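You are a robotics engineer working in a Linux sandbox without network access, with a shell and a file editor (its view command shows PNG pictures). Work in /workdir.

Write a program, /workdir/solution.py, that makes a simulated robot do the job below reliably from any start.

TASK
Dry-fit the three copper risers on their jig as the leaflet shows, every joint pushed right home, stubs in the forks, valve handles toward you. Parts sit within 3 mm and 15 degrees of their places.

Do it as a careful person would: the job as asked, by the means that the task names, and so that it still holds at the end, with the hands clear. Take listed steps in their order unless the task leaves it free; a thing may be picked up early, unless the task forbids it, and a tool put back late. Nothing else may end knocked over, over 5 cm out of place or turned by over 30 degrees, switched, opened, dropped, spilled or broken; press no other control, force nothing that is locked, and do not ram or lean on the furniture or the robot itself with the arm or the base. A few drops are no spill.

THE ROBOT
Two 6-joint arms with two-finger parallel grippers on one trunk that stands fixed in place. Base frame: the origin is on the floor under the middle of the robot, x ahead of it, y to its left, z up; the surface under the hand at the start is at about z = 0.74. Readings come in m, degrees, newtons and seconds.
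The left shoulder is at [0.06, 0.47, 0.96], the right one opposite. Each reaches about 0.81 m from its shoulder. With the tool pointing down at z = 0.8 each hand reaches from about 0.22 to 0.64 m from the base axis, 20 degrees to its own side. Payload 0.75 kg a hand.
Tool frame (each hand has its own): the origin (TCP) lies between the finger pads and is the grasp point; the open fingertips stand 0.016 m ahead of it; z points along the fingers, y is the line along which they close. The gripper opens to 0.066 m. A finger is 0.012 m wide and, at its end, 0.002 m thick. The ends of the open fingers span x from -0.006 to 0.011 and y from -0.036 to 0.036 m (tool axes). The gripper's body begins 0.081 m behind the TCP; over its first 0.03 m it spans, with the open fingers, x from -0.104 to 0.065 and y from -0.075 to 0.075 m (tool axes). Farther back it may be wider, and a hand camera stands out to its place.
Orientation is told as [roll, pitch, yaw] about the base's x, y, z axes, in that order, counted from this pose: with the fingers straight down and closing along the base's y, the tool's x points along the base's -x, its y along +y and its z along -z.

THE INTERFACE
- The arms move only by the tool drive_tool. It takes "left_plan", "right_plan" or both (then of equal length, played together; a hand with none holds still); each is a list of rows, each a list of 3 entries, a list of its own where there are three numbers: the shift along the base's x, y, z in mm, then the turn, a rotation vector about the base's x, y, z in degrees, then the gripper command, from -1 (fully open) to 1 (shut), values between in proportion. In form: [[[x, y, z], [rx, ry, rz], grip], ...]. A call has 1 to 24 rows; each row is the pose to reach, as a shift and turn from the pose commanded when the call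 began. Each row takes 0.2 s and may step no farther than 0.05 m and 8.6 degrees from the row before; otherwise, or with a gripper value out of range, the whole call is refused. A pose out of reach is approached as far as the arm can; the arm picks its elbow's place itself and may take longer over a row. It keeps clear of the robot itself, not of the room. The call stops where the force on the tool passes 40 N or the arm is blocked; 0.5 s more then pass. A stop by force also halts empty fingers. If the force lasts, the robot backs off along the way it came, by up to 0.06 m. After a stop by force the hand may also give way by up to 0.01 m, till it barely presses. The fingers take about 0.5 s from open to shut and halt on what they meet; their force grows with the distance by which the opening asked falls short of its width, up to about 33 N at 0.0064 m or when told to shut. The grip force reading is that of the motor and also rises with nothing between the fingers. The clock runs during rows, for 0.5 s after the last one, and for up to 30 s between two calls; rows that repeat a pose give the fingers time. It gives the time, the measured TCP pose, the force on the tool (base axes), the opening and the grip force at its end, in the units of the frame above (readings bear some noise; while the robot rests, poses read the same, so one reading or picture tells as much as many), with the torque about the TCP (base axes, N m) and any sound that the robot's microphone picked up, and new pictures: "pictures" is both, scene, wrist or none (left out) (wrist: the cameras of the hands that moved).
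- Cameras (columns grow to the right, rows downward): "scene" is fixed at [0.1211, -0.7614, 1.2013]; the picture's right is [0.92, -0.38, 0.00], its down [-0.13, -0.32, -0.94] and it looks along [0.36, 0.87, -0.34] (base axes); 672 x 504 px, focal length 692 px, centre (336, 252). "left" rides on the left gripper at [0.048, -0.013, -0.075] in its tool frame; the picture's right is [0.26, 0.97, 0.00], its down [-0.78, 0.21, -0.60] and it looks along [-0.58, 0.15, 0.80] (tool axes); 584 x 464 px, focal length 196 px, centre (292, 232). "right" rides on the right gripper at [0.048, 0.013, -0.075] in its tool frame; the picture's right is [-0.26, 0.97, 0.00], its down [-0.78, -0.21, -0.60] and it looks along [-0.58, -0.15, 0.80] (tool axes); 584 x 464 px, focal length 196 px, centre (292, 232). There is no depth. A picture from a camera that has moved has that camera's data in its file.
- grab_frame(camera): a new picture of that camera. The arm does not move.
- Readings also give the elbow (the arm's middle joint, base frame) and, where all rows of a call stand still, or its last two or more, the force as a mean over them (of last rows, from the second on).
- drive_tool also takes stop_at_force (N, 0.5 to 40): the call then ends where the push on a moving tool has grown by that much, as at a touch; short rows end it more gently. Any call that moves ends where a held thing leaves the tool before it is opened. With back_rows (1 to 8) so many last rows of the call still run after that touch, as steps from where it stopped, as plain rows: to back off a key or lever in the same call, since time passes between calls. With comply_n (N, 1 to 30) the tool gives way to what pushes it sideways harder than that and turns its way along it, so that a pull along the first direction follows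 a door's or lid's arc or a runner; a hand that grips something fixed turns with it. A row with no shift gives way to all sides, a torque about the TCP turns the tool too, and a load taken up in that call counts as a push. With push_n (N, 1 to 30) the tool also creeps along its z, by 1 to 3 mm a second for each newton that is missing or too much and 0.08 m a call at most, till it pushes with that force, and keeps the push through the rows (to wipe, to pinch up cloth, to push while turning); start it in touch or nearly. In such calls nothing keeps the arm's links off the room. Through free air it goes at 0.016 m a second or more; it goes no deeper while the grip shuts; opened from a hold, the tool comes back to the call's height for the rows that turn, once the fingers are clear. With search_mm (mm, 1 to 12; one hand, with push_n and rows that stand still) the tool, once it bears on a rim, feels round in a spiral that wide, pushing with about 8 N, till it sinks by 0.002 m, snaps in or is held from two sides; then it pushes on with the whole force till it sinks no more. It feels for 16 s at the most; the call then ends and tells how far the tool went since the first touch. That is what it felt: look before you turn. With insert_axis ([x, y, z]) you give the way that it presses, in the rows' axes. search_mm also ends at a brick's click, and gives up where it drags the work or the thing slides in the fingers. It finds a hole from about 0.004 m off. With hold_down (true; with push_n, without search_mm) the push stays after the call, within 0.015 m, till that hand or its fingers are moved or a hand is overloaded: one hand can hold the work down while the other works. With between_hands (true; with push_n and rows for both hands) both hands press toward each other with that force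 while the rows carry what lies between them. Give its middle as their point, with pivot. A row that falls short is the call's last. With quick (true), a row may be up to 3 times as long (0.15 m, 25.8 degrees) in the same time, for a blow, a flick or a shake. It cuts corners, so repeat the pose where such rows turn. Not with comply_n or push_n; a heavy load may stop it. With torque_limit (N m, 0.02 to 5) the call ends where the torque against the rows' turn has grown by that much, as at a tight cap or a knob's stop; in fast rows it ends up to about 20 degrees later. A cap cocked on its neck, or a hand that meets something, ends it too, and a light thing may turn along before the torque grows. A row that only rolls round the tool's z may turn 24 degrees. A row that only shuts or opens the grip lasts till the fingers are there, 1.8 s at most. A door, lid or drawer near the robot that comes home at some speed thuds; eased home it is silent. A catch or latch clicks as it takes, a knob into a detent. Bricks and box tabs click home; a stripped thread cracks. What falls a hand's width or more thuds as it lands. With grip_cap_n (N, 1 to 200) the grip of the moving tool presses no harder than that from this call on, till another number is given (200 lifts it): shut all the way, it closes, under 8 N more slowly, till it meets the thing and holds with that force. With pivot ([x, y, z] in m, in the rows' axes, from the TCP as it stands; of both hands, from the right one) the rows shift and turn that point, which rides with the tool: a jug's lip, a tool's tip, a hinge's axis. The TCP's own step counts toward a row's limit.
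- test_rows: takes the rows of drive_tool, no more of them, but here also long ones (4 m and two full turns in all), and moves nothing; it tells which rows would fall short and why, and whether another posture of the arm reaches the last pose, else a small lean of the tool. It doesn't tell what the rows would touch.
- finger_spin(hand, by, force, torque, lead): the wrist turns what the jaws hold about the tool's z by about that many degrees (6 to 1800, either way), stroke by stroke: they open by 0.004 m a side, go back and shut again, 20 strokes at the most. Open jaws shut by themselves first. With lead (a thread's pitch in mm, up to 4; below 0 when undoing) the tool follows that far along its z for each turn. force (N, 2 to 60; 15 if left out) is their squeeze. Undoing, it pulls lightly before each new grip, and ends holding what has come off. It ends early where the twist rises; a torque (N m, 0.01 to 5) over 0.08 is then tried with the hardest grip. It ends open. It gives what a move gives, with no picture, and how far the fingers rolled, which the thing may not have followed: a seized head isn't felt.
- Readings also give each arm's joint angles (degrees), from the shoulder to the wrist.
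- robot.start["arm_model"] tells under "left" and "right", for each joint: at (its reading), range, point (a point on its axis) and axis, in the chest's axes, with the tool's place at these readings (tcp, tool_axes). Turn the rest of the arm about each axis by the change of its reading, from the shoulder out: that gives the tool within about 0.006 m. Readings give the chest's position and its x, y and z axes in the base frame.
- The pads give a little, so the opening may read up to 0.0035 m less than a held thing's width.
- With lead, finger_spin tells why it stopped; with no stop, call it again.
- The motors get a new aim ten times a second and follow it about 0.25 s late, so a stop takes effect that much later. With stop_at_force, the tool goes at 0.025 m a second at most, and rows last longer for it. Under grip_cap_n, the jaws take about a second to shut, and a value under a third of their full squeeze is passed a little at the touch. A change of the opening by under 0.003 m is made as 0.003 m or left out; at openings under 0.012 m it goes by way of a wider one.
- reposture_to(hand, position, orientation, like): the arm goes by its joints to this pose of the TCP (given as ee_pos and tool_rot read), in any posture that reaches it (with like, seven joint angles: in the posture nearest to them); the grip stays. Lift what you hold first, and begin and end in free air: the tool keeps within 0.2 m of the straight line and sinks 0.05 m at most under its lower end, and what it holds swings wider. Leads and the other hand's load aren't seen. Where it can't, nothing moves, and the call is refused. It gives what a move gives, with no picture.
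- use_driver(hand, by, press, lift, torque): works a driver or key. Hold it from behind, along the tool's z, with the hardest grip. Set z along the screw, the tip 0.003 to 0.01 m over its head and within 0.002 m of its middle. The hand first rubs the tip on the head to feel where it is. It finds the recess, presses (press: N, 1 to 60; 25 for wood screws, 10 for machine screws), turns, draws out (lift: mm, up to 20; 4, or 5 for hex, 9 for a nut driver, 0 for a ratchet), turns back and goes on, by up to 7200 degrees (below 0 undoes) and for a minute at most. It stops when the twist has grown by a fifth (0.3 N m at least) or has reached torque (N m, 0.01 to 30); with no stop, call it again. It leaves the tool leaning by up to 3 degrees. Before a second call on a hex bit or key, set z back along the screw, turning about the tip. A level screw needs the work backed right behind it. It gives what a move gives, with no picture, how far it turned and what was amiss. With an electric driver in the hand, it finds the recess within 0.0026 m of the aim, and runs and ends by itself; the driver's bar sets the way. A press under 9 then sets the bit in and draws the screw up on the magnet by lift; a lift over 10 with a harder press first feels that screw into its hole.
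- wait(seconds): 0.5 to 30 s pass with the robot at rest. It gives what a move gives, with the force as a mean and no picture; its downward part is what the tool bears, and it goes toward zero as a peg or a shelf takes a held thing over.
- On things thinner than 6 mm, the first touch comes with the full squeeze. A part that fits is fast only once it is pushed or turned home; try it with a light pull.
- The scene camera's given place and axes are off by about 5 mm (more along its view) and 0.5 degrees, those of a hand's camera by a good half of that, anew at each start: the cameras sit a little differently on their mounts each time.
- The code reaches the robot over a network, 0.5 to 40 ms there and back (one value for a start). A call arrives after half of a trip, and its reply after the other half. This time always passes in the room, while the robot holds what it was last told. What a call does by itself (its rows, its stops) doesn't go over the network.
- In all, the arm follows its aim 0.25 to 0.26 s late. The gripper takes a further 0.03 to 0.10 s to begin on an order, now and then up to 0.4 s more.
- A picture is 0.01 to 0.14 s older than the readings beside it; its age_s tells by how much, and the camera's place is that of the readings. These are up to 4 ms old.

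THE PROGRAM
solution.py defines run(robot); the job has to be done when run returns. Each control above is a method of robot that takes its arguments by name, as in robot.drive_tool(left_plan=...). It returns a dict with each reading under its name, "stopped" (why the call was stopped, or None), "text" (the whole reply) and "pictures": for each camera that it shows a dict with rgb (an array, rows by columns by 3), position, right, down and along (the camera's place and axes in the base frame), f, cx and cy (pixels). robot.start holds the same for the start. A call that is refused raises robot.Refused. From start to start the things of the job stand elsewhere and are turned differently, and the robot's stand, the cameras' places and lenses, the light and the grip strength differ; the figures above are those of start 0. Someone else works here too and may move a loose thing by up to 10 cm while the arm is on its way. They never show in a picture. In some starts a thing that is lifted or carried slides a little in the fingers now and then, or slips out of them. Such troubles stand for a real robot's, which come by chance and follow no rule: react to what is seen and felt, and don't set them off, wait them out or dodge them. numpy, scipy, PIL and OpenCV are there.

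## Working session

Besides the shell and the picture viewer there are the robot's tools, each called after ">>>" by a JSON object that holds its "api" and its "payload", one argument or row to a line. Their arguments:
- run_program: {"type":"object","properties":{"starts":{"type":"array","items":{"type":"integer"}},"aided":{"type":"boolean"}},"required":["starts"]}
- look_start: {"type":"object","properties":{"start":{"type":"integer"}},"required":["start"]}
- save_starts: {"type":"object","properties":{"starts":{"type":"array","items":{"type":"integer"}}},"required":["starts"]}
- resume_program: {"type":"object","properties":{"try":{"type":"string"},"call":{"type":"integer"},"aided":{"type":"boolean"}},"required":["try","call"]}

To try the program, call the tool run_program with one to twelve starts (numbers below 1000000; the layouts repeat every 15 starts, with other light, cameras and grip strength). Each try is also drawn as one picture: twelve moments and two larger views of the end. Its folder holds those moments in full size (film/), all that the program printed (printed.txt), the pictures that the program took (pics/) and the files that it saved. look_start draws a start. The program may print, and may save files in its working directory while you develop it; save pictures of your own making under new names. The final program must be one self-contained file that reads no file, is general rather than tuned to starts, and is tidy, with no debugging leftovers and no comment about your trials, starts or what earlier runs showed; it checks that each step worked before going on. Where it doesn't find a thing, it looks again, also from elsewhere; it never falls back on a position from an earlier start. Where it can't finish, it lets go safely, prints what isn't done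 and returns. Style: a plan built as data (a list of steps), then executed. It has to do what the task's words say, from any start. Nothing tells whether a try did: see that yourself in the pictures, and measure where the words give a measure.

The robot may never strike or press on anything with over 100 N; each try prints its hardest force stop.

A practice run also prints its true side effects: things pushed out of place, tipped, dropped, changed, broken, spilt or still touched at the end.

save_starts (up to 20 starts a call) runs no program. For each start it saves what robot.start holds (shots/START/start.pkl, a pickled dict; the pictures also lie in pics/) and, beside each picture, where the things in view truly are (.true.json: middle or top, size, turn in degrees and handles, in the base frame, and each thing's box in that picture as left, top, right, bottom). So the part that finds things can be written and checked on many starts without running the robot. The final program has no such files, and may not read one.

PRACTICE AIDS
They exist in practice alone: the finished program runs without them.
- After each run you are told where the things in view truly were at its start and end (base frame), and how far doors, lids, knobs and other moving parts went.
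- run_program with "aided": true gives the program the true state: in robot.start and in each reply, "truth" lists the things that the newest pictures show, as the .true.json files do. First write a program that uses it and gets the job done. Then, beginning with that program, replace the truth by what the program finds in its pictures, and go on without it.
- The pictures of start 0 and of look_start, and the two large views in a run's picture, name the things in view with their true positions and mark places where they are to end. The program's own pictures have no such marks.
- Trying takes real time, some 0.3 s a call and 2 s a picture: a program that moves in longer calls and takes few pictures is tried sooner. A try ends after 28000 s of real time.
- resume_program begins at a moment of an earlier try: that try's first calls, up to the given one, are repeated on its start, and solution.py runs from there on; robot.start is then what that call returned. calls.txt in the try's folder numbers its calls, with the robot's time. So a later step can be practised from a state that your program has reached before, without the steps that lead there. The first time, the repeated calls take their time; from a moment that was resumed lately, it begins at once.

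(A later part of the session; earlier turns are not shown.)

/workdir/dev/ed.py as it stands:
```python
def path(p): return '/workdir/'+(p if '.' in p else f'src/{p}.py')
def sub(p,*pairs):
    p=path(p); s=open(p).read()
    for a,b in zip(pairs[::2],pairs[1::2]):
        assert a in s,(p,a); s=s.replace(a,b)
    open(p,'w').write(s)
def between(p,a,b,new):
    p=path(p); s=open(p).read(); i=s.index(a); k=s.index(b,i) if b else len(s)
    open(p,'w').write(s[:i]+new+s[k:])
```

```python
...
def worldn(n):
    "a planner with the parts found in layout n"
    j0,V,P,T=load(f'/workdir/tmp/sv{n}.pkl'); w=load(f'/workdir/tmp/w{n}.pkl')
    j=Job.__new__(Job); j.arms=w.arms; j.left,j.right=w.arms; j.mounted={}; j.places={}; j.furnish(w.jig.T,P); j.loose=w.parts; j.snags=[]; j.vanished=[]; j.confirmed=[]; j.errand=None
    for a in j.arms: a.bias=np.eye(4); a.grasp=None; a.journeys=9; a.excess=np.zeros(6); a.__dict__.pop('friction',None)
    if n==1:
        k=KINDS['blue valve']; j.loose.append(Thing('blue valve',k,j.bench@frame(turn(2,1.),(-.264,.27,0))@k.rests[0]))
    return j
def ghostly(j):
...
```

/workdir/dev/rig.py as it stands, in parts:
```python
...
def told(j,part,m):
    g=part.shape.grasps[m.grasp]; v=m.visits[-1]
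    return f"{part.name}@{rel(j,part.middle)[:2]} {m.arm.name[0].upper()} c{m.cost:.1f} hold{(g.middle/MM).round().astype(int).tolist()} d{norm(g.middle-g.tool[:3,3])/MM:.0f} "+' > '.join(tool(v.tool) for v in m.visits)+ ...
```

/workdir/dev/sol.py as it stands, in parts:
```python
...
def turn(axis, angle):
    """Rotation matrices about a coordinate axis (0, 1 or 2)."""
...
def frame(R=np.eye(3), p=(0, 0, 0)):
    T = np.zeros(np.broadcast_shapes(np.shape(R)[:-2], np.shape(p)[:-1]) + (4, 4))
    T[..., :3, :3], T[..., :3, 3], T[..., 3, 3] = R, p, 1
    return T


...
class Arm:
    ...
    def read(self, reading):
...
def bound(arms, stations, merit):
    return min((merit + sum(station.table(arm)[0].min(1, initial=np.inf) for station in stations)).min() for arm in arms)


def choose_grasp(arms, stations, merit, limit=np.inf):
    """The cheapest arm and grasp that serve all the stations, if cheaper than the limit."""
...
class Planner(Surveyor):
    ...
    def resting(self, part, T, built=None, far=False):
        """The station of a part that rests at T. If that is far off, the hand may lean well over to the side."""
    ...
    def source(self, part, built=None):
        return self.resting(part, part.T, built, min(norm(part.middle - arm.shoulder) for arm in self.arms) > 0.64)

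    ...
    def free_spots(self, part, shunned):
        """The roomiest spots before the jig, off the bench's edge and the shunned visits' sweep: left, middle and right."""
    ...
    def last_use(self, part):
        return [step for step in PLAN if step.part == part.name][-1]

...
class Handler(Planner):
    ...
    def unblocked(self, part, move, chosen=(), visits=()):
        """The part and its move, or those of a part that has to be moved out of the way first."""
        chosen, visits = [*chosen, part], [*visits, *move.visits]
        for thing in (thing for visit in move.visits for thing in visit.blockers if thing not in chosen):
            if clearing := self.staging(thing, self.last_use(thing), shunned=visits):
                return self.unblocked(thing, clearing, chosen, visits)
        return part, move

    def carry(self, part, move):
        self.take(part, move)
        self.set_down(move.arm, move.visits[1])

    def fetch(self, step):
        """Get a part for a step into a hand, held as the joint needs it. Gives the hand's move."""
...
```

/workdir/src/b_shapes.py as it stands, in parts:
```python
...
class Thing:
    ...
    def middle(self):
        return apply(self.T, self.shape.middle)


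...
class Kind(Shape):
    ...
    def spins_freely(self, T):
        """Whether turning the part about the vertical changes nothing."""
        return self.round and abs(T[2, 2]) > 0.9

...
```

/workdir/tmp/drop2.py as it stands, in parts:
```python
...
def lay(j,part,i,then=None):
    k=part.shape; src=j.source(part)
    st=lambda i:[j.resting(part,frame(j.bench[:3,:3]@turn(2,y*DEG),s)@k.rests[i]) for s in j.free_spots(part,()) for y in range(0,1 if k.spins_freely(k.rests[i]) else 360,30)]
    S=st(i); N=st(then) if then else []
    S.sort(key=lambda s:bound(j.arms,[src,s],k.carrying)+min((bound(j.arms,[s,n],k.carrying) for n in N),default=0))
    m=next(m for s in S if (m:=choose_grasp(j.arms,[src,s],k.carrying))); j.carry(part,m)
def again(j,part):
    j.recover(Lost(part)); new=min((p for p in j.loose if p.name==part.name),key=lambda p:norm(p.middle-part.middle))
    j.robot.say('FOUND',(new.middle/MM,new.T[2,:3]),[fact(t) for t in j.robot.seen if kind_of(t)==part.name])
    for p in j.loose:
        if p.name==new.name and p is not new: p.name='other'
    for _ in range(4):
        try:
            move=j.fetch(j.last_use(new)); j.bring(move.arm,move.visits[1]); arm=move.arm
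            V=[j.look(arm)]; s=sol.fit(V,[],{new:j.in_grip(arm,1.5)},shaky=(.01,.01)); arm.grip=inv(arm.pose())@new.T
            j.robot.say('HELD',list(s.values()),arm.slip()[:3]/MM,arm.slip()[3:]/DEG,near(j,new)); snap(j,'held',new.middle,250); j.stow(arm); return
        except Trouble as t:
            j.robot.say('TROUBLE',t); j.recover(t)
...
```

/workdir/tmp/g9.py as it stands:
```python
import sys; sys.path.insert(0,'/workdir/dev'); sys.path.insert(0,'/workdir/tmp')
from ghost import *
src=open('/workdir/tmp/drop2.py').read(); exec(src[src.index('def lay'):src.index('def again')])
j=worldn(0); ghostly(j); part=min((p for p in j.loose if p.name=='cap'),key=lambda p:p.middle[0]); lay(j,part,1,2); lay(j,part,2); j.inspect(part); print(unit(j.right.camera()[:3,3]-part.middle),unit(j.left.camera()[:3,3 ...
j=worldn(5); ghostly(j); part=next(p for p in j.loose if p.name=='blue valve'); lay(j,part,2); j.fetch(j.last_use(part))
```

```bash
cd /workdir; cat > tmp/g8.py <<'E'
import sys; sys.path.insert(0,'/workdir/dev')
from ghost import *
j=worldn(0); ghostly(j); part=min((p for p in j.loose if p.name=='cap'),key=lambda p:p.middle[0]); k=part.shape
st=lambda i:[j.resting(part,frame(j.bench[:3,:3]@turn(2,y*DEG),s)@k.rests[i]) for s in j.free_spots(part,()) for y in range(0,1 if k.spins_freely(k.rests[i]) else 360,30)]
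S,N=st(1),st(2); print(len(S),len(N),[bound(j.arms,[n],k.carrying) for n in N]); print(np.array([min(bound(j.arms,[s,n],k.carrying) for n in N) for s in S]))
for n in N:
    m=choose_grasp(j.arms,[n],k.carrying); print(m and told(j,part,m))
for s in S[:12]:
    m=choose_grasp(j.arms,[s,N[0]],k.carrying); print(m and told(j,part,m))
E
python3 tmp/g8.py | cut -c1-220
```

```text
36 3 [np.float64(1.028542736048768), np.float64(1.028542736048768), np.float64(1.028542736048768)]
[3.31 3.8  3.75 3.27 3.28 3.28 3.58 3.89 3.84 3.38 3.28 3.28 3.27 3.25  inf 3.27 3.57  inf  inf 3.83 3.25 3.27  inf 3.28 3.28 3.25 3.25 3.36 3.8  3.8  3.35 3.25 3.25 3.32 3.78 3.78]
cap@[-249, -31] R c1.0 hold[0, 0, 8] d12 az-139/t0/r41
cap@[-249, -31] L c1.0 hold[0, 0, 8] d12 az-139/t0/r41
cap@[-249, -31] L c1.0 hold[0, 0, 8] d12 az-139/t0/r41
cap@[-249, -31] R c6.6 hold[0, 0, 8] d12 az0/t50/r0 > az-50/t40/r180
None
None
None
None
cap@[-249, -31] R c11.9 hold[0, 0, 4] d12 az150/t50/r-0 > az-50/t40/r180
cap@[-249, -31] R c9.6 hold[0, 0, 4] d12 az-180/t40/r180 > az-70/t50/r-0
None
None
cap@[-249, -31] R c12.5 hold[0, 0, 8] d12 az-90/t50/r-0 > az-50/t40/r180 BLOCK long tube
cap@[-249, -31] R c3.8 hold[0, 0, 4] d12 az-60/t40/r180 > az-70/t50/r-0
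cap@[-249, -31] R c13.8 hold[0, 0, 8] d12 az-30/t50/r-0 > az-50/t40/r180 BLOCK tee
```

```bash
cd /workdir; python3 - <<'E'
import sys; sys.path.insert(0,'dev')
from ed import *
sub('tmp/drop2.py',"    m=next(m for s in S if (m","    if N: S=[s for s in S if choose_grasp(j.arms,[s,N[0]],k.carrying,5)]\n    m=next(m for s in S if (m")
E
OMP_NUM_THREADS=1 timeout 200 python3 tmp/g9.py 2>&1 | cut -c1-200; cp tmp/drop2.py solution.py
```

```text
Traceback (most recent call last):
  File "/workdir/tmp/g9.py", line 4, in <module>
    j=worldn(0); ghostly(j); part=min((p for p in j.loose if p.name=='cap'),key=lambda p:p.middle[0]); lay(j,part,1,2); lay(j,part,2); j.inspect(part); print(unit(j.right.camera()[:3,3]-part.middle),u
                                                                                                       ~~~^^^^^^^^^^^^
  File "<string>", line 7, in lay
StopIteration
```

```bash
cd /workdir; sed -i 's/k.carrying,5)\]/k.carrying,11)]/' tmp/drop2.py;  OMP_NUM_THREADS=1 timeout 200 python3 tmp/g9.py 2>&1 | cut -c1-200; cp tmp/drop2.py solution.py
```

```text
    take cap@[-249, -31] R c12.5 hold[0, 0, 8] d12 az100/t50/r1 > az-180/t40/r180 BLOCK tee
    take cap@[-170, -210] R c6.8 hold[0, 0, 8] d12 az0/t50/r-0 > az80/t40/r-180
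[-0.09 -0.76  0.64] [-0.63  0.1   0.77]
    take cap@[85, -126] R c3.3 hold[0, 0, 11] d12 az50/t40/r0 > az5/t50/r-172
    take blue valve@[-249, -26] R c11.1 hold[0, 0, 43] d12 az16/t60/r0 > az122/t34/r146 BLOCK tee
    take tee@[-233, -181] R c6.5 hold[0, 0, 44] d12 az87/t29/r179 > az11/t60/r-0
    take blue valve@[-240, -120] R c9.0 hold[0, 0, 43] d12 az122/t34/r146 > az20/t60/r-0
    take blue valve@[-230, -50] L c7.3 hold[0, 0, 43] d12 az-114/t50/r0 > az-14/t50/r0
```

```bash
cd /workdir; python3 - <<'E'
import sys; sys.path.insert(0,'dev')
from ed import *
sub('tmp/drop2.py',"    m=next(m for s in S if (m:=choose_grasp(j.arms,[src,s],k.carrying))); j.carry(part,m)","    m=min((m for s in S if (m:=choose_grasp(j.arms,[src,s],k.carrying))),key=lambda m:m.cost); p,m=j.unblocked(part,m); j.carry(p,m)\n    if p is not part: lay(j,part,i,then)")
E
OMP_NUM_THREADS=1 timeout 200 python3 tmp/g9.py 2>&1 | cut -c1-200; cp tmp/drop2.py solution.py
```

```text
    take tee@[-237, -162] R c5.0 hold[0, 0, 6] d12 az-88/t30/r180 > az90/t60/r0
    take tee@[-247, 65] R c7.0 hold[0, 0, 44] d12 az106/t40/r0 > az-170/t50/r-180
    take tee@[-200, -200] R c3.5 hold[-19, 0, 25] d2 az101/t10/r-179 > az101/t10/r-179
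    take tee@[-240, 40] R c4.8 hold[-19, 0, 25] d2 az101/t10/r1 > az142/t10/r1
    take tee@[-200, -200] R c3.5 hold[-19, 0, 25] d2 az141/t20/r-179 > az101/t20/r-179
    take tee@[-240, 40] R c4.8 hold[-19, 0, 25] d2 az101/t10/r1 > az142/t10/r1
    take tee@[-200, -200] R c3.5 hold[-19, 0, 25] d2 az141/t20/r-179 > az101/t20/r-179
    take tee@[-240, 40] R c4.8 hold[-19, 0, 25] d2 az101/t10/r1 > az142/t10/r1
    take tee@[-200, -200] R c3.5 hold[-19, 0, 25] d2 az141/t20/r-179 > az101/t20/r-179
    take tee@[-240, 40] R c4.8 hold[-19, 0, 25] d2 az101/t10/r1 > az142/t10/r1
    take tee@[-200, -200] R c3.5 hold[-19, 0, 25] d2 az141/t20/r-179 > az101/t20/r-179
    take tee@[-240, 40] R c4.8 hold[-19, 0, 25] d2 az101/t10/r1 > az142/t10/r1
    take tee@[-200, -200] R c3.5 hold[-19, 0, 25] d2 az141/t20/r-179 > az101/t20/r-179
    take tee@[-240, 40] R c4.8 hold[-19, 0, 25] d2 az101/t10/r1 > az142/t10/r1
    take tee@[-200, -200] R c3.5 hold[-19, 0, 25] d2 az141/t20/r-179 > az101/t20/r-179
    take tee@[-240, 40] R c4.8 hold[-19, 0, 25] d2 az101/t10/r1 > az142/t10/r1
    take tee@[-200, -200] R c3.5 hold[-19, 0, 25] d2 az141/t20/r-179 > az101/t20/r-179
    take tee@[-240, 40] R c4.8 hold[-19, 0, 25] d2 az101/t10/r1 > az142/t10/r1
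    take tee@[-200, -200] R c3.5 hold[-19, 0, 25] d2 az141/t20/r-179 > az101/t20/r-179
    take tee@[-240, 40] R c4.8 hold[-19, 0, 25] d2 az101/t10/r1 > az142/t10/r1
    take tee@[-200, -200] R c3.5 hold[-19, 0, 25] d2 az141/t20/r-179 > az101/t20/r-179
    take tee@[-240, 40] R c4.8 hold[-19, 0, 25] d2 az101/t10/r1 > az142/t10/r1
    take tee@[-200, -200] R c3.5 hold[-19, 0, 25] d2 az141/t20/r-179 > az101/t20/r-179
    take tee@[-240, 40] R c4.8 hold[-19, 0, 25] d2 az101/t10/r1 > az142/t10/r1
    take tee@[-200, -200] R c3.5 hold[-19, 0, 25] d2 az141/t20/r-179 > az101/t20/r-179
    take tee@[-240, 40] R c4.8 hold[-19, 0, 25] d2 az101/t10/r1 > az142/t10/r1
    take tee@[-200, -200] R c3.5 hold[-19, 0, 25] d2 az141/t20/r-179 > az101/t20/r-179
    take tee@[-240, 40] R c4.8 hold[-19, 0, 25] d2 az101/t10/r1 > az142/t10/r1
    take tee@[-200, -200] R c3.5 hold[-19, 0, 25] d2 az141/t20/r-179 > az101/t20/r-179
    take tee@[-240, 40] R c4.8 hold[-19, 0, 25] d2 az101/t10/r1 > az142/t10/r1
    take tee@[-200, -200] R c3.5 hold[-19, 0, 25] d2 az141/t20/r-179 > az101/t20/r-179
    take tee@[-240, 40] R c4.8 hold[-19, 0, 25] d2 az101/t10/r1 > az142/t10/r1
    take tee@[-200, -200] R c3.5 hold[-19, 0, 25] d2 az141/t20/r-179 > az101/t20/r-179
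    take tee@[-240, 40] R c4.8 hold[-19, 0, 25] d2 az101/t10/r1 > az142/t10/r1
    take tee@[-200, -200] R c3.5 hold[-19, 0, 25] d2 az141/t20/r-179 > az101/t20/r-179
    take tee@[-240, 40] R c4.8 hold[-19, 0, 25] d2 az101/t10/r1 > az142/t10/r1
    take tee@[-200, -200] R c3.5 hold[-19, 0, 25] d2 az141/t20/r-179 > az101/t20/r-179
    take tee@[-240, 40] R c4.8 hold[-19, 0, 25] d2 az101/t10/r1 > az142/t10/r1
    take tee@[-200, -200] R c3.5 hold[-19, 0, 25] d2 az141/t20/r-179 > az101/t20/r-179
    take tee@[-240, 40] R c4.8 hold[-19, 0, 25] d2 az101/t10/r1 > az142/t10/r1
    take tee@[-200, -200] R c3.5 hold[-19, 0, 25] d2 az141/t20/r-179 > az101/t20/r-179
    take tee@[-240, 40] R c4.8 hold[-19, 0, 25] d2 az101/t10/r1 > az142/t10/r1
    take tee@[-200, -200] R c3.5 hold[-19, 0, 25] d2 az141/t20/r-179 > az101/t20/r-179
    take tee@[-240, 40] R c4.8 hold[-19, 0, 25] d2 az101/t10/r1 > az142/t10/r1
    take tee@[-200, -200] R c3.5 hold[-19, 0, 25] d2 az141/t20/r-179 > az101/t20/r-179
    take tee@[-240, 40] R c4.8 hold[-19, 0, 25] d2 az101/t10/r1 > az142/t10/r1
    take tee@[-200, -200] R c3.5 hold[-19, 0, 25] d2 az141/t20/r-179 > az101/t20/r-179
    take tee@[-240, 40] R c4.8 hold[-19, 0, 25] d2 az101/t10/r1 > az142/t10/r1
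    take tee@[-200, -200] R c3.5 hold[-19, 0, 25] d2 az141/t20/r-179 > az101/t20/r-179
    take tee@[-240, 40] R c4.8 hold[-19, 0, 25] d2 az101/t10/r1 > az142/t10/r1
    take tee@[-200, -200] R c3.5 hold[-19, 0, 25] d2 az141/t20/r-179 > az101/t20/r-179
    take tee@[-240, 40] R c4.8 hold[-19, 0, 25] d2 az101/t10/r1 > az142/t10/r1
    take tee@[-200, -200] R c3.5 hold[-19, 0, 25] d2 az141/t20/r-179 > az101/t20/r-179
    take tee@[-240, 40] R c4.8 hold[-19, 0, 25] d2 az101/t10/r1 > az142/t10/r1
    take tee@[-200, -200] R c3.5 hold[-19, 0, 25] d2 az141/t20/r-179 > az101/t20/r-179
    take tee@[-240, 40] R c4.8 hold[-19, 0, 25] d2 az101/t10/r1 > az142/t10/r1
```

```bash
cd /workdir; python3 - <<'E'
import sys; sys.path.insert(0,'dev')
from ed import *
between('tmp/drop2.py','def lay(','def again','''def lay(j,part,i,then=None):
    k=part.shape; src=j.source(part)
    st=lambda i:[j.resting(part,frame(j.bench[:3,:3]@turn(2,y*DEG),s)@k.rests[i]) for s in j.free_spots(part,()) for y in range(0,1 if k.spins_freely(k.rests[i]) else 360,15)]
    S=st(i); N=st(then) if then else []
    if N: S=[s for s in S if any(choose_grasp(j.arms,[s,n],k.carrying,9) for n in N)]
    m=min((m for s in S if (m:=choose_grasp(j.arms,[src,s],k.carrying,9))),key=lambda m:m.cost); j.carry(part,m)
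''')
E
cat > tmp/g9.py <<'E'
import sys; sys.path.insert(0,'/workdir/dev'); sys.path.insert(0,'/workdir/tmp')
from ghost import *
src=open('/workdir/tmp/drop2.py').read(); exec(src[src.index('def lay'):src.index('def again')])
for n in map(int,sys.argv[2:]):
  try:
    j=worldn(n); ghostly(j); print(n,j.jig.T[:2,3])
    if sys.argv[1]=='c':
        part=min((p for p in j.loose if p.name=='cap'),key=lambda p:p.middle[0]); lay(j,part,1,2); lay(j,part,2); j.loose=[p for p in j.loose if p.name!='cap' or p is part]; j.fetch(PLAN[11])
    else: part=next(p for p in j.loose if p.name=='blue valve'); lay(j,part,2); j.fetch(j.last_use(part))
  except Exception as e: print(repr(e))
E
(OMP_NUM_THREADS=1 timeout 70 python3 tmp/g9.py c 0 4 6 7 8 > tmp/o1.txt 2>&1 & OMP_NUM_THREADS=1 timeout 70 python3 tmp/g9.py v 5 9 3 2 > tmp/o2.txt 2>&1; wait); cat tmp/o1.txt tmp/o2.txt | cut -c1-150
```

```text
0 [0.55 0.  ]
ValueError('min() iterable argument is empty')
4 [0.6 0. ]
    take cap@[-281, 131] R c1.3 hold[0, 0, 11] d12 az91/t50/r0 > az90/t40/r-180
    take cap@[-230, -20] L c4.3 hold[0, 0, 4] d12 az-90/t40/r180 > az50/t50/r-0
    take cap@[-230, 250] L c9.3 hold[0, 0, 8] d12 az50/t40/r180 > az-100/t50/r-0
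    take cap@[-240, -140] R c3.4 hold[0, 0, 8] d12 az80/t20/r-180 > az16/t21/r-163
6 [0.54 0.  ]
ValueError('min() iterable argument is empty')
7 [ 0.55 -0.  ]
ValueError('min() iterable argument is empty')
8 [0.54 0.  ]
ValueError('min() iterable argument is empty')
5 [0.65 0.06]
    take blue valve@[-249, -26] R c1.6 hold[0, 0, 43] d12 az16/t50/r0 > az25/t44/r153
    take blue valve@[-230, 10] R c6.7 hold[0, 0, 43] d12 az17/t35/r147 > az100/t60/r-0
    take blue valve@[-240, -120] L c5.2 hold[0, 0, 20] d8 az-34/t50/r0 > az-14/t50/r0
9 [ 0.64 -0.06]
    take blue valve@[-206, 83] R c1.9 hold[0, 0, 43] d12 az111/t50/r1 > az84/t43/r153
    take blue valve@[-190, 80] R c6.6 hold[0, 0, 43] d12 az84/t43/r-27 > az59/t50/r180
    take blue valve@[-160, -80] R c5.0 hold[0, 0, 20] d2 az-45/t50/r0 > az14/t50/r-0
3 [ 0.54 -0.05]
ValueError('min() iterable argument is empty')
2 [0.6  0.09]
ValueError('min() iterable argument is empty')
```

```bash
cd /workdir; ls runs | tail -8; head -c 600 solution.py; echo; cat tmp/drop2.py | tail -80; wc -l src/*.py dev/sol.py
```

```text
056_start106
056_start107
056_start108
056_start109
056_start110
056_start111
058_start0
058_start3
import sys; sys.path.insert(0,'/workdir/dev')
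from trial import *
wrap('inspect',after=lambda j,r,cap:j.robot.say('INSPECTED',cap.T[:3,2],unit(LAST['views'][0].eye-cap.middle)@cap.T[:3,2]))
def lay(j,part,i,then=None):
    k=part.shape; src=j.source(part)
    st=lambda i:[j.resting(part,frame(j.bench[:3,:3]@turn(2,y*DEG),s)@k.rests[i]) for s in j.free_spots(part,()) for y in range(0,1 if k.spins_freely(k.rests[i]) else 360,30)]
    S=st(i); N=st(then) if then else []
    S.sort(key=lambda s:bound(j.arms,[src,s],k.carrying)+min((bound(j.arms,[s,n],k.carrying) for n in N),default=0))
    if N: S
import sys; sys.path.insert(0,'/workdir/dev')
from trial import *
wrap('inspect',after=lambda j,r,cap:j.robot.say('INSPECTED',cap.T[:3,2],unit(LAST['views'][0].eye-cap.middle)@cap.T[:3,2]))
def lay(j,part,i,then=None):
    k=part.shape; src=j.source(part)
    st=lambda i:[j.resting(part,frame(j.bench[:3,:3]@turn(2,y*DEG),s)@k.rests[i]) for s in j.free_spots(part,()) for y in range(0,1 if k.spins_freely(k.rests[i]) else 360,15)]
    S=st(i); N=st(then) if then else []
    if N: S=[s for s in S if any(choose_grasp(j.arms,[s,n],k.carrying,9) for n in N)]
    m=min((m for s in S if (m:=choose_grasp(j.arms,[src,s],k.carrying,9))),key=lambda m:m.cost); j.carry(part,m)
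def again(j,part):
    j.recover(Lost(part)); new=min((p for p in j.loose if p.name==part.name),key=lambda p:norm(p.middle-part.middle))
    j.robot.say('FOUND',(new.middle/MM,new.T[2,:3]),[fact(t) for t in j.robot.seen if kind_of(t)==part.name])
    for p in j.loose:
        if p.name==new.name and p is not new: p.name='other'
    for _ in range(4):
        try:
            move=j.fetch(j.last_use(new)); j.bring(move.arm,move.visits[1]); arm=move.arm
            V=[j.look(arm)]; s=sol.fit(V,[],{new:j.in_grip(arm,1.5)},shaky=(.01,.01)); arm.grip=inv(arm.pose())@new.T
            j.robot.say('HELD',list(s.values()),arm.slip()[:3]/MM,arm.slip()[3:]/DEG,near(j,new)); snap(j,'held',new.middle,250); j.stow(arm); return
        except Trouble as t:
            j.robot.say('TROUBLE',t); j.recover(t)
def body(j):
    j.survey()
    if abs(j.jig.T[1,3])<.02:
        part=min((p for p in j.loose if p.name=='cap'),key=lambda p:p.middle[0]); lay(j,part,1,2); lay(j,part,2); again(j,part)
    else:
        part=next(p for p in j.loose if p.name=='blue valve'); lay(j,part,2); again(j,part)
    j.leave()
def run(robot): trial(robot,body)
   171 src/a_base.py
   395 src/b_shapes.py
   255 src/c_arms.py
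   206 src/d_vision.py
   230 src/e_survey.py
   194 src/f_plan.py
   330 src/g_job.py
   600 src/h_work.py
  2381 dev/sol.py
  4762 total
```

>>> {"api": "run_program", "payload": {
  "starts": [4,5],
  "aided": true
}}

```text
start 4: the program ran to its end; ended at 480 s after 182 calls; force stops 0; side effects: rs cap2 is still touched; picture: runs/059_start4/film.png
truly, at the start (base frame, m): medium cut tube middle [0.458, 0.172, 0.778], turned 90.0 degrees; medium cut tube middle [0.506, 0.218, 0.778], turned 90.0 degrees; medium cut tube middle [0.554, 0.172, 0.778], turned 90.0 degrees; bright copper tee middle [0.372, 0.17, 0.749], turned -159.0 degrees; bright copper tee middle [0.358, -0.206, 0.749], turned 157.0 degrees; bright copper elbow middle [0.463, -0.001, 0.749], turned 140.0 degrees; long cut tube middle [0.662, -0.17, 0.748], turned 22.0 degrees; bright end cap middle [0.485, -0.085, 0.747], turned 32.0 degrees; long cut tube middle [0.407, -0.109, 0.748], turned 9.0 degrees; bright end cap middle [0.314, 0.13, 0.747], turned -131.0 degrees; long cut tube middle [0.458, -0.186, 0.748], turned 3.0 degrees; bright end cap middle [0.416, 0.014, 0.747], turned 6.0 degrees; short cut tube middle [0.434, 0.35, 0.762], turned 41.0 degrees; short cut tube middle [0.539, 0.273, 0.762], turned 80.0 degrees; red-handled ball valve middle [0.651, -0.033, 0.765], turned 15.0 degrees; water hammer arrester middle [0.408, 0.289, 0.78], turned -55.0 degrees
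truly, at the end (base frame, m): medium cut tube middle [0.458, 0.172, 0.778], turned 90.0 degrees; medium cut tube middle [0.506, 0.218, 0.778], turned 90.0 degrees; medium cut tube middle [0.554, 0.172, 0.778], turned 90.0 degrees; bright copper tee middle [0.372, 0.17, 0.749], turned -159.0 degrees; bright copper tee middle [0.358, -0.206, 0.749], turned 157.0 degrees; bright copper elbow middle [0.463, -0.001, 0.749], turned 140.0 degrees; long cut tube middle [0.662, -0.17, 0.748], turned 22.0 degrees; bright end cap middle [0.485, -0.085, 0.747], turned 32.0 degrees; long cut tube middle [0.407, -0.109, 0.748], turned 9.0 degrees; bright end cap middle [0.465, -0.079, 0.85], turned -76.0 degrees; long cut tube middle [0.458, -0.186, 0.748], turned 3.0 degrees; bright end cap middle [0.416, 0.014, 0.747], turned 6.0 degrees; short cut tube middle [0.434, 0.35, 0.762], turned 41.0 degrees; short cut tube middle [0.539, 0.273, 0.762], turned 80.0 degrees; red-handled ball valve middle [0.651, -0.033, 0.765], turned 15.0 degrees; water hammer arrester middle [0.408, 0.289, 0.78], turned -55.0 degrees

start 5: the program ran to its end; ended at 192 s after 77 calls; force stops 0; side effects: none; picture: runs/059_start5/film.png
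truly, at the start (base frame, m): medium cut tube middle [0.508, 0.222, 0.778], turned 90.0 degrees; medium cut tube middle [0.556, 0.268, 0.778], turned 90.0 degrees; medium cut tube middle [0.604, 0.222, 0.778], turned 90.0 degrees; bright copper tee middle [0.422, 0.128, 0.749], turned -142.0 degrees; bright copper tee middle [0.413, -0.131, 0.749], turned 177.0 degrees; bright copper elbow middle [0.478, 0.053, 0.749], turned 171.0 degrees; long cut tube middle [0.677, -0.165, 0.748], turned -11.0 degrees; bright end cap middle [0.517, 0.306, 0.747], turned 143.0 degrees; long cut tube middle [0.59, -0.14, 0.754], turned 0.0 degrees; bright end cap middle [0.423, -0.186, 0.747], turned -78.0 degrees; long cut tube middle [0.526, -0.142, 0.754], turned 14.0 degrees; bright end cap middle [0.445, -0.041, 0.747], turned -143.0 degrees; short cut tube middle [0.463, 0.326, 0.762], turned -16.0 degrees; short cut tube middle [0.42, 0.228, 0.762], turned -154.0 degrees; red-handled ball valve middle [0.479, -0.098, 0.765], turned 167.0 degrees; water hammer arrester middle [0.388, 0.335, 0.78], turned 104.0 degrees
truly, at the end (base frame, m): medium cut tube middle [0.508, 0.222, 0.778], turned 90.0 degrees; medium cut tube middle [0.556, 0.268, 0.778], turned 90.0 degrees; medium cut tube middle [0.604, 0.222, 0.778], turned 90.0 degrees; bright copper tee middle [0.422, 0.128, 0.749], turned -142.0 degrees; bright copper tee middle [0.413, -0.131, 0.749], turned 177.0 degrees; bright copper elbow middle [0.478, 0.053, 0.749], turned 171.0 degrees; long cut tube middle [0.677, -0.165, 0.748], turned -11.0 degrees; bright end cap middle [0.517, 0.306, 0.747], turned 143.0 degrees; long cut tube middle [0.59, -0.14, 0.754], turned 0.0 degrees; bright end cap middle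 [0.423, -0.186, 0.747], turned -78.0 degrees; long cut tube middle [0.526, -0.142, 0.754], turned 14.0 degrees; bright end cap middle [0.445, -0.041, 0.747], turned -143.0 degrees; short cut tube middle [0.463, 0.326, 0.762], turned -16.0 degrees; short cut tube middle [0.42, 0.228, 0.762], turned -154.0 degrees; red-handled ball valve middle [0.479, -0.098, 0.765], turned 167.0 degrees; water hammer arrester middle [0.388, 0.335, 0.78], turned 104.0 degrees
```

```bash
cd /workdir; for s in 4 5; do echo == $s; ls runs/059_start$s; cut -c1-260 runs/059_start$s/exp.txt | tail -40; cut -c1-200 runs/059_start$s/printed.txt | tail -20; done
```

```text
== 4
0072_s.jpg
0087_s.jpg
0108_s.jpg
0111_s.jpg
0171_s.jpg
0174_s.jpg
0177_s.jpg
0182_held.jpg
calls.txt
cp0068.pkl
cp0108.pkl
cp0174.pkl
cp0182.pkl
exp.txt
film
film.png
fits
log.pkl
pics
printed.txt
solution.py
[174 491s] == recovered, missing ['cap'] clock 461 cpu 73 mem 482
[174 492s] take cap@[-280, 183] R c2.5 hold[0, 0, 11] d12 az91/t50/r0 > az7/t40/r-171
[177 499s]   sight True 0.73 [0.9 2.9 0.2] [-0. -0.  0.] [324.  188.  743.4] cap(317,183,747 t180 y-84)
[180 506s]   width 0.0166
[182 512s] HELD [0] [-167.51 -306.35   59.41] [ 85.52  69.53 -13.21] cap(416,14,747 t0 y6)
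[182 513s] Traceback (most recent call last):
  File "/workdir/dev/trial.py", line 74, in trial
    try: body(j)
         ~~~~^^^
  File "solution.py", line 27, in body
    part=min((p for p in j.loose if p.name=='cap'),key=lambda p:p.middle[0]); lay(j,part,1,2); lay(j,part,2); again(j,part)
                                                                                                              ~~~~~^^^^^^^^
  File "solution.py", line 21, in again
    j.robot.say('HELD',list(s.values()),arm.slip()[:3]/MM,arm.slip()[3:]/DEG,near(j,new)); snap(j,'held',new.middle,250); j.stow(arm); return
                                                                                                                          ~~~~~~^^^^^
  File "/workdir/dev/sol.py", line 1894, in stow
    self.set_down(arm, min(moves, key=lambda move: move.cost).visits[0])
    ~~~~~~~~~~~~~^^^^^^^^^^^^^^^^^^^^^^^^^^^^^^^^^^^^^^^^^^^^^^^^^^^^^^^
  File "/workdir/dev/trial.py", line 20, in g
    r=f(j,*a,**k)
  File "/workdir/dev/sol.py", line 1881, in set_down
    self.bring(arm, visit)
    ~~~~~~~~~~^^^^^^^^^^^^
  File "/workdir/dev/sol.py", line 1820, in bring
    self.go(arm, arm.solve(shift(visit.way[-1]) @ visit.pose @ inv(arm.grip)))
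    ~~~~~~~^^^^^^^^^^^^^^^^^^^^^^^^^^^^^^^^^^^^^^^^^^^^^^^^^^^^^^^^^^^^^^^^^^^
  File "/workdir/dev/sol.py", line 1527, in go
    path = route(arm, q, self.things(arm.held) + self.other(arm).things(), berth)
  File "/workdir/dev/sol.py", line 1292, in route
    if is_open(0, 1):
       ~~~~~~~^^^^^^
  File "/workdir/dev/sol.py", line 1289, in is_open
    return sound(between(*nodes[list(edge)])).all()
                 ~~~~~~~^^^^^^^^^^^^^^^^^^^^
  File "/workdir/dev/sol.py", line 1285, in between
    return np.linspace(a, b, int(travel / (9 * MM)) + 2)[1:]
                             ~~~^^^^^^^^^^^^^^^^^^^
ValueError: cannot convert float NaN to integer

[182 513s] == crash clock 480 cpu 74 mem 482
== 5
0072_s.jpg
calls.txt
cp0068.pkl
cp0077.pkl
exp.txt
film
film.png
fits
log.pkl
pics
printed.txt
solution.py
[68 186s] search done, missing [] ['long[682, -160, 750]', 'elbo[481, 58, 749]', 'cap[449, -37, 748]', 'cap[428, -183, 748]', 'tee[417, -128, 748]', 'tee[424, 133, 749]', 'arre[388, 339, 780]', 'cap[518, 312, 749]', 'red [484, -95, 765]', 'long[530, -137, 755]
[68 186s] == survey jig [648.21  55.94 759.71] missing [] clock 172 cpu 24 mem 451
[68 189s] take blue valve@[-249, -26] L c1.7 hold[0, 0, 43] d12 az16/t50/r-1 > az-79/t43/r154
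[72 198s]   sight True 0.60 [0.2 0.7 0.1] [ 0.  0. -2.] [400.3  28.5 765.4] 
[77 205s] Traceback (most recent call last):
  File "/workdir/dev/trial.py", line 74, in trial
    try: body(j)
         ~~~~^^^
  File "solution.py", line 29, in body
    part=next(p for p in j.loose if p.name=='blue valve'); lay(j,part,2); again(j,part)
                                                           ~~~^^^^^^^^^^
  File "solution.py", line 10, in lay
    m=min((m for s in S if (m:=choose_grasp(j.arms,[src,s],k.carrying))),key=lambda m:m.cost); p,m=j.unblocked(part,m); j.carry(p,m)
                                                                                                                        ~~~~~~~^^^^^
  File "/workdir/dev/sol.py", line 1905, in carry
    self.take(part, move)
    ~~~~~~~~~^^^^^^^^^^^^
  File "/workdir/dev/trial.py", line 20, in g
    r=f(j,*a,**k)
  File "/workdir/dev/sol.py", line 1859, in take
    self.grip(arm, part, move.grasp, part.T @ inv(visit.pose) @ visit.tool)
    ~~~~~~~~~^^^^^^^^^^^^^^^^^^^^^^^^^^^^^^^^^^^^^^^^^^^^^^^^^^^^^^^^^^^^^^
  File "/workdir/dev/sol.py", line 1838, in grip
    raise Lost(part)
sol.Lost: the blue valve is not where it was

[77 205s] == crash clock 192 cpu 27 mem 451
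```

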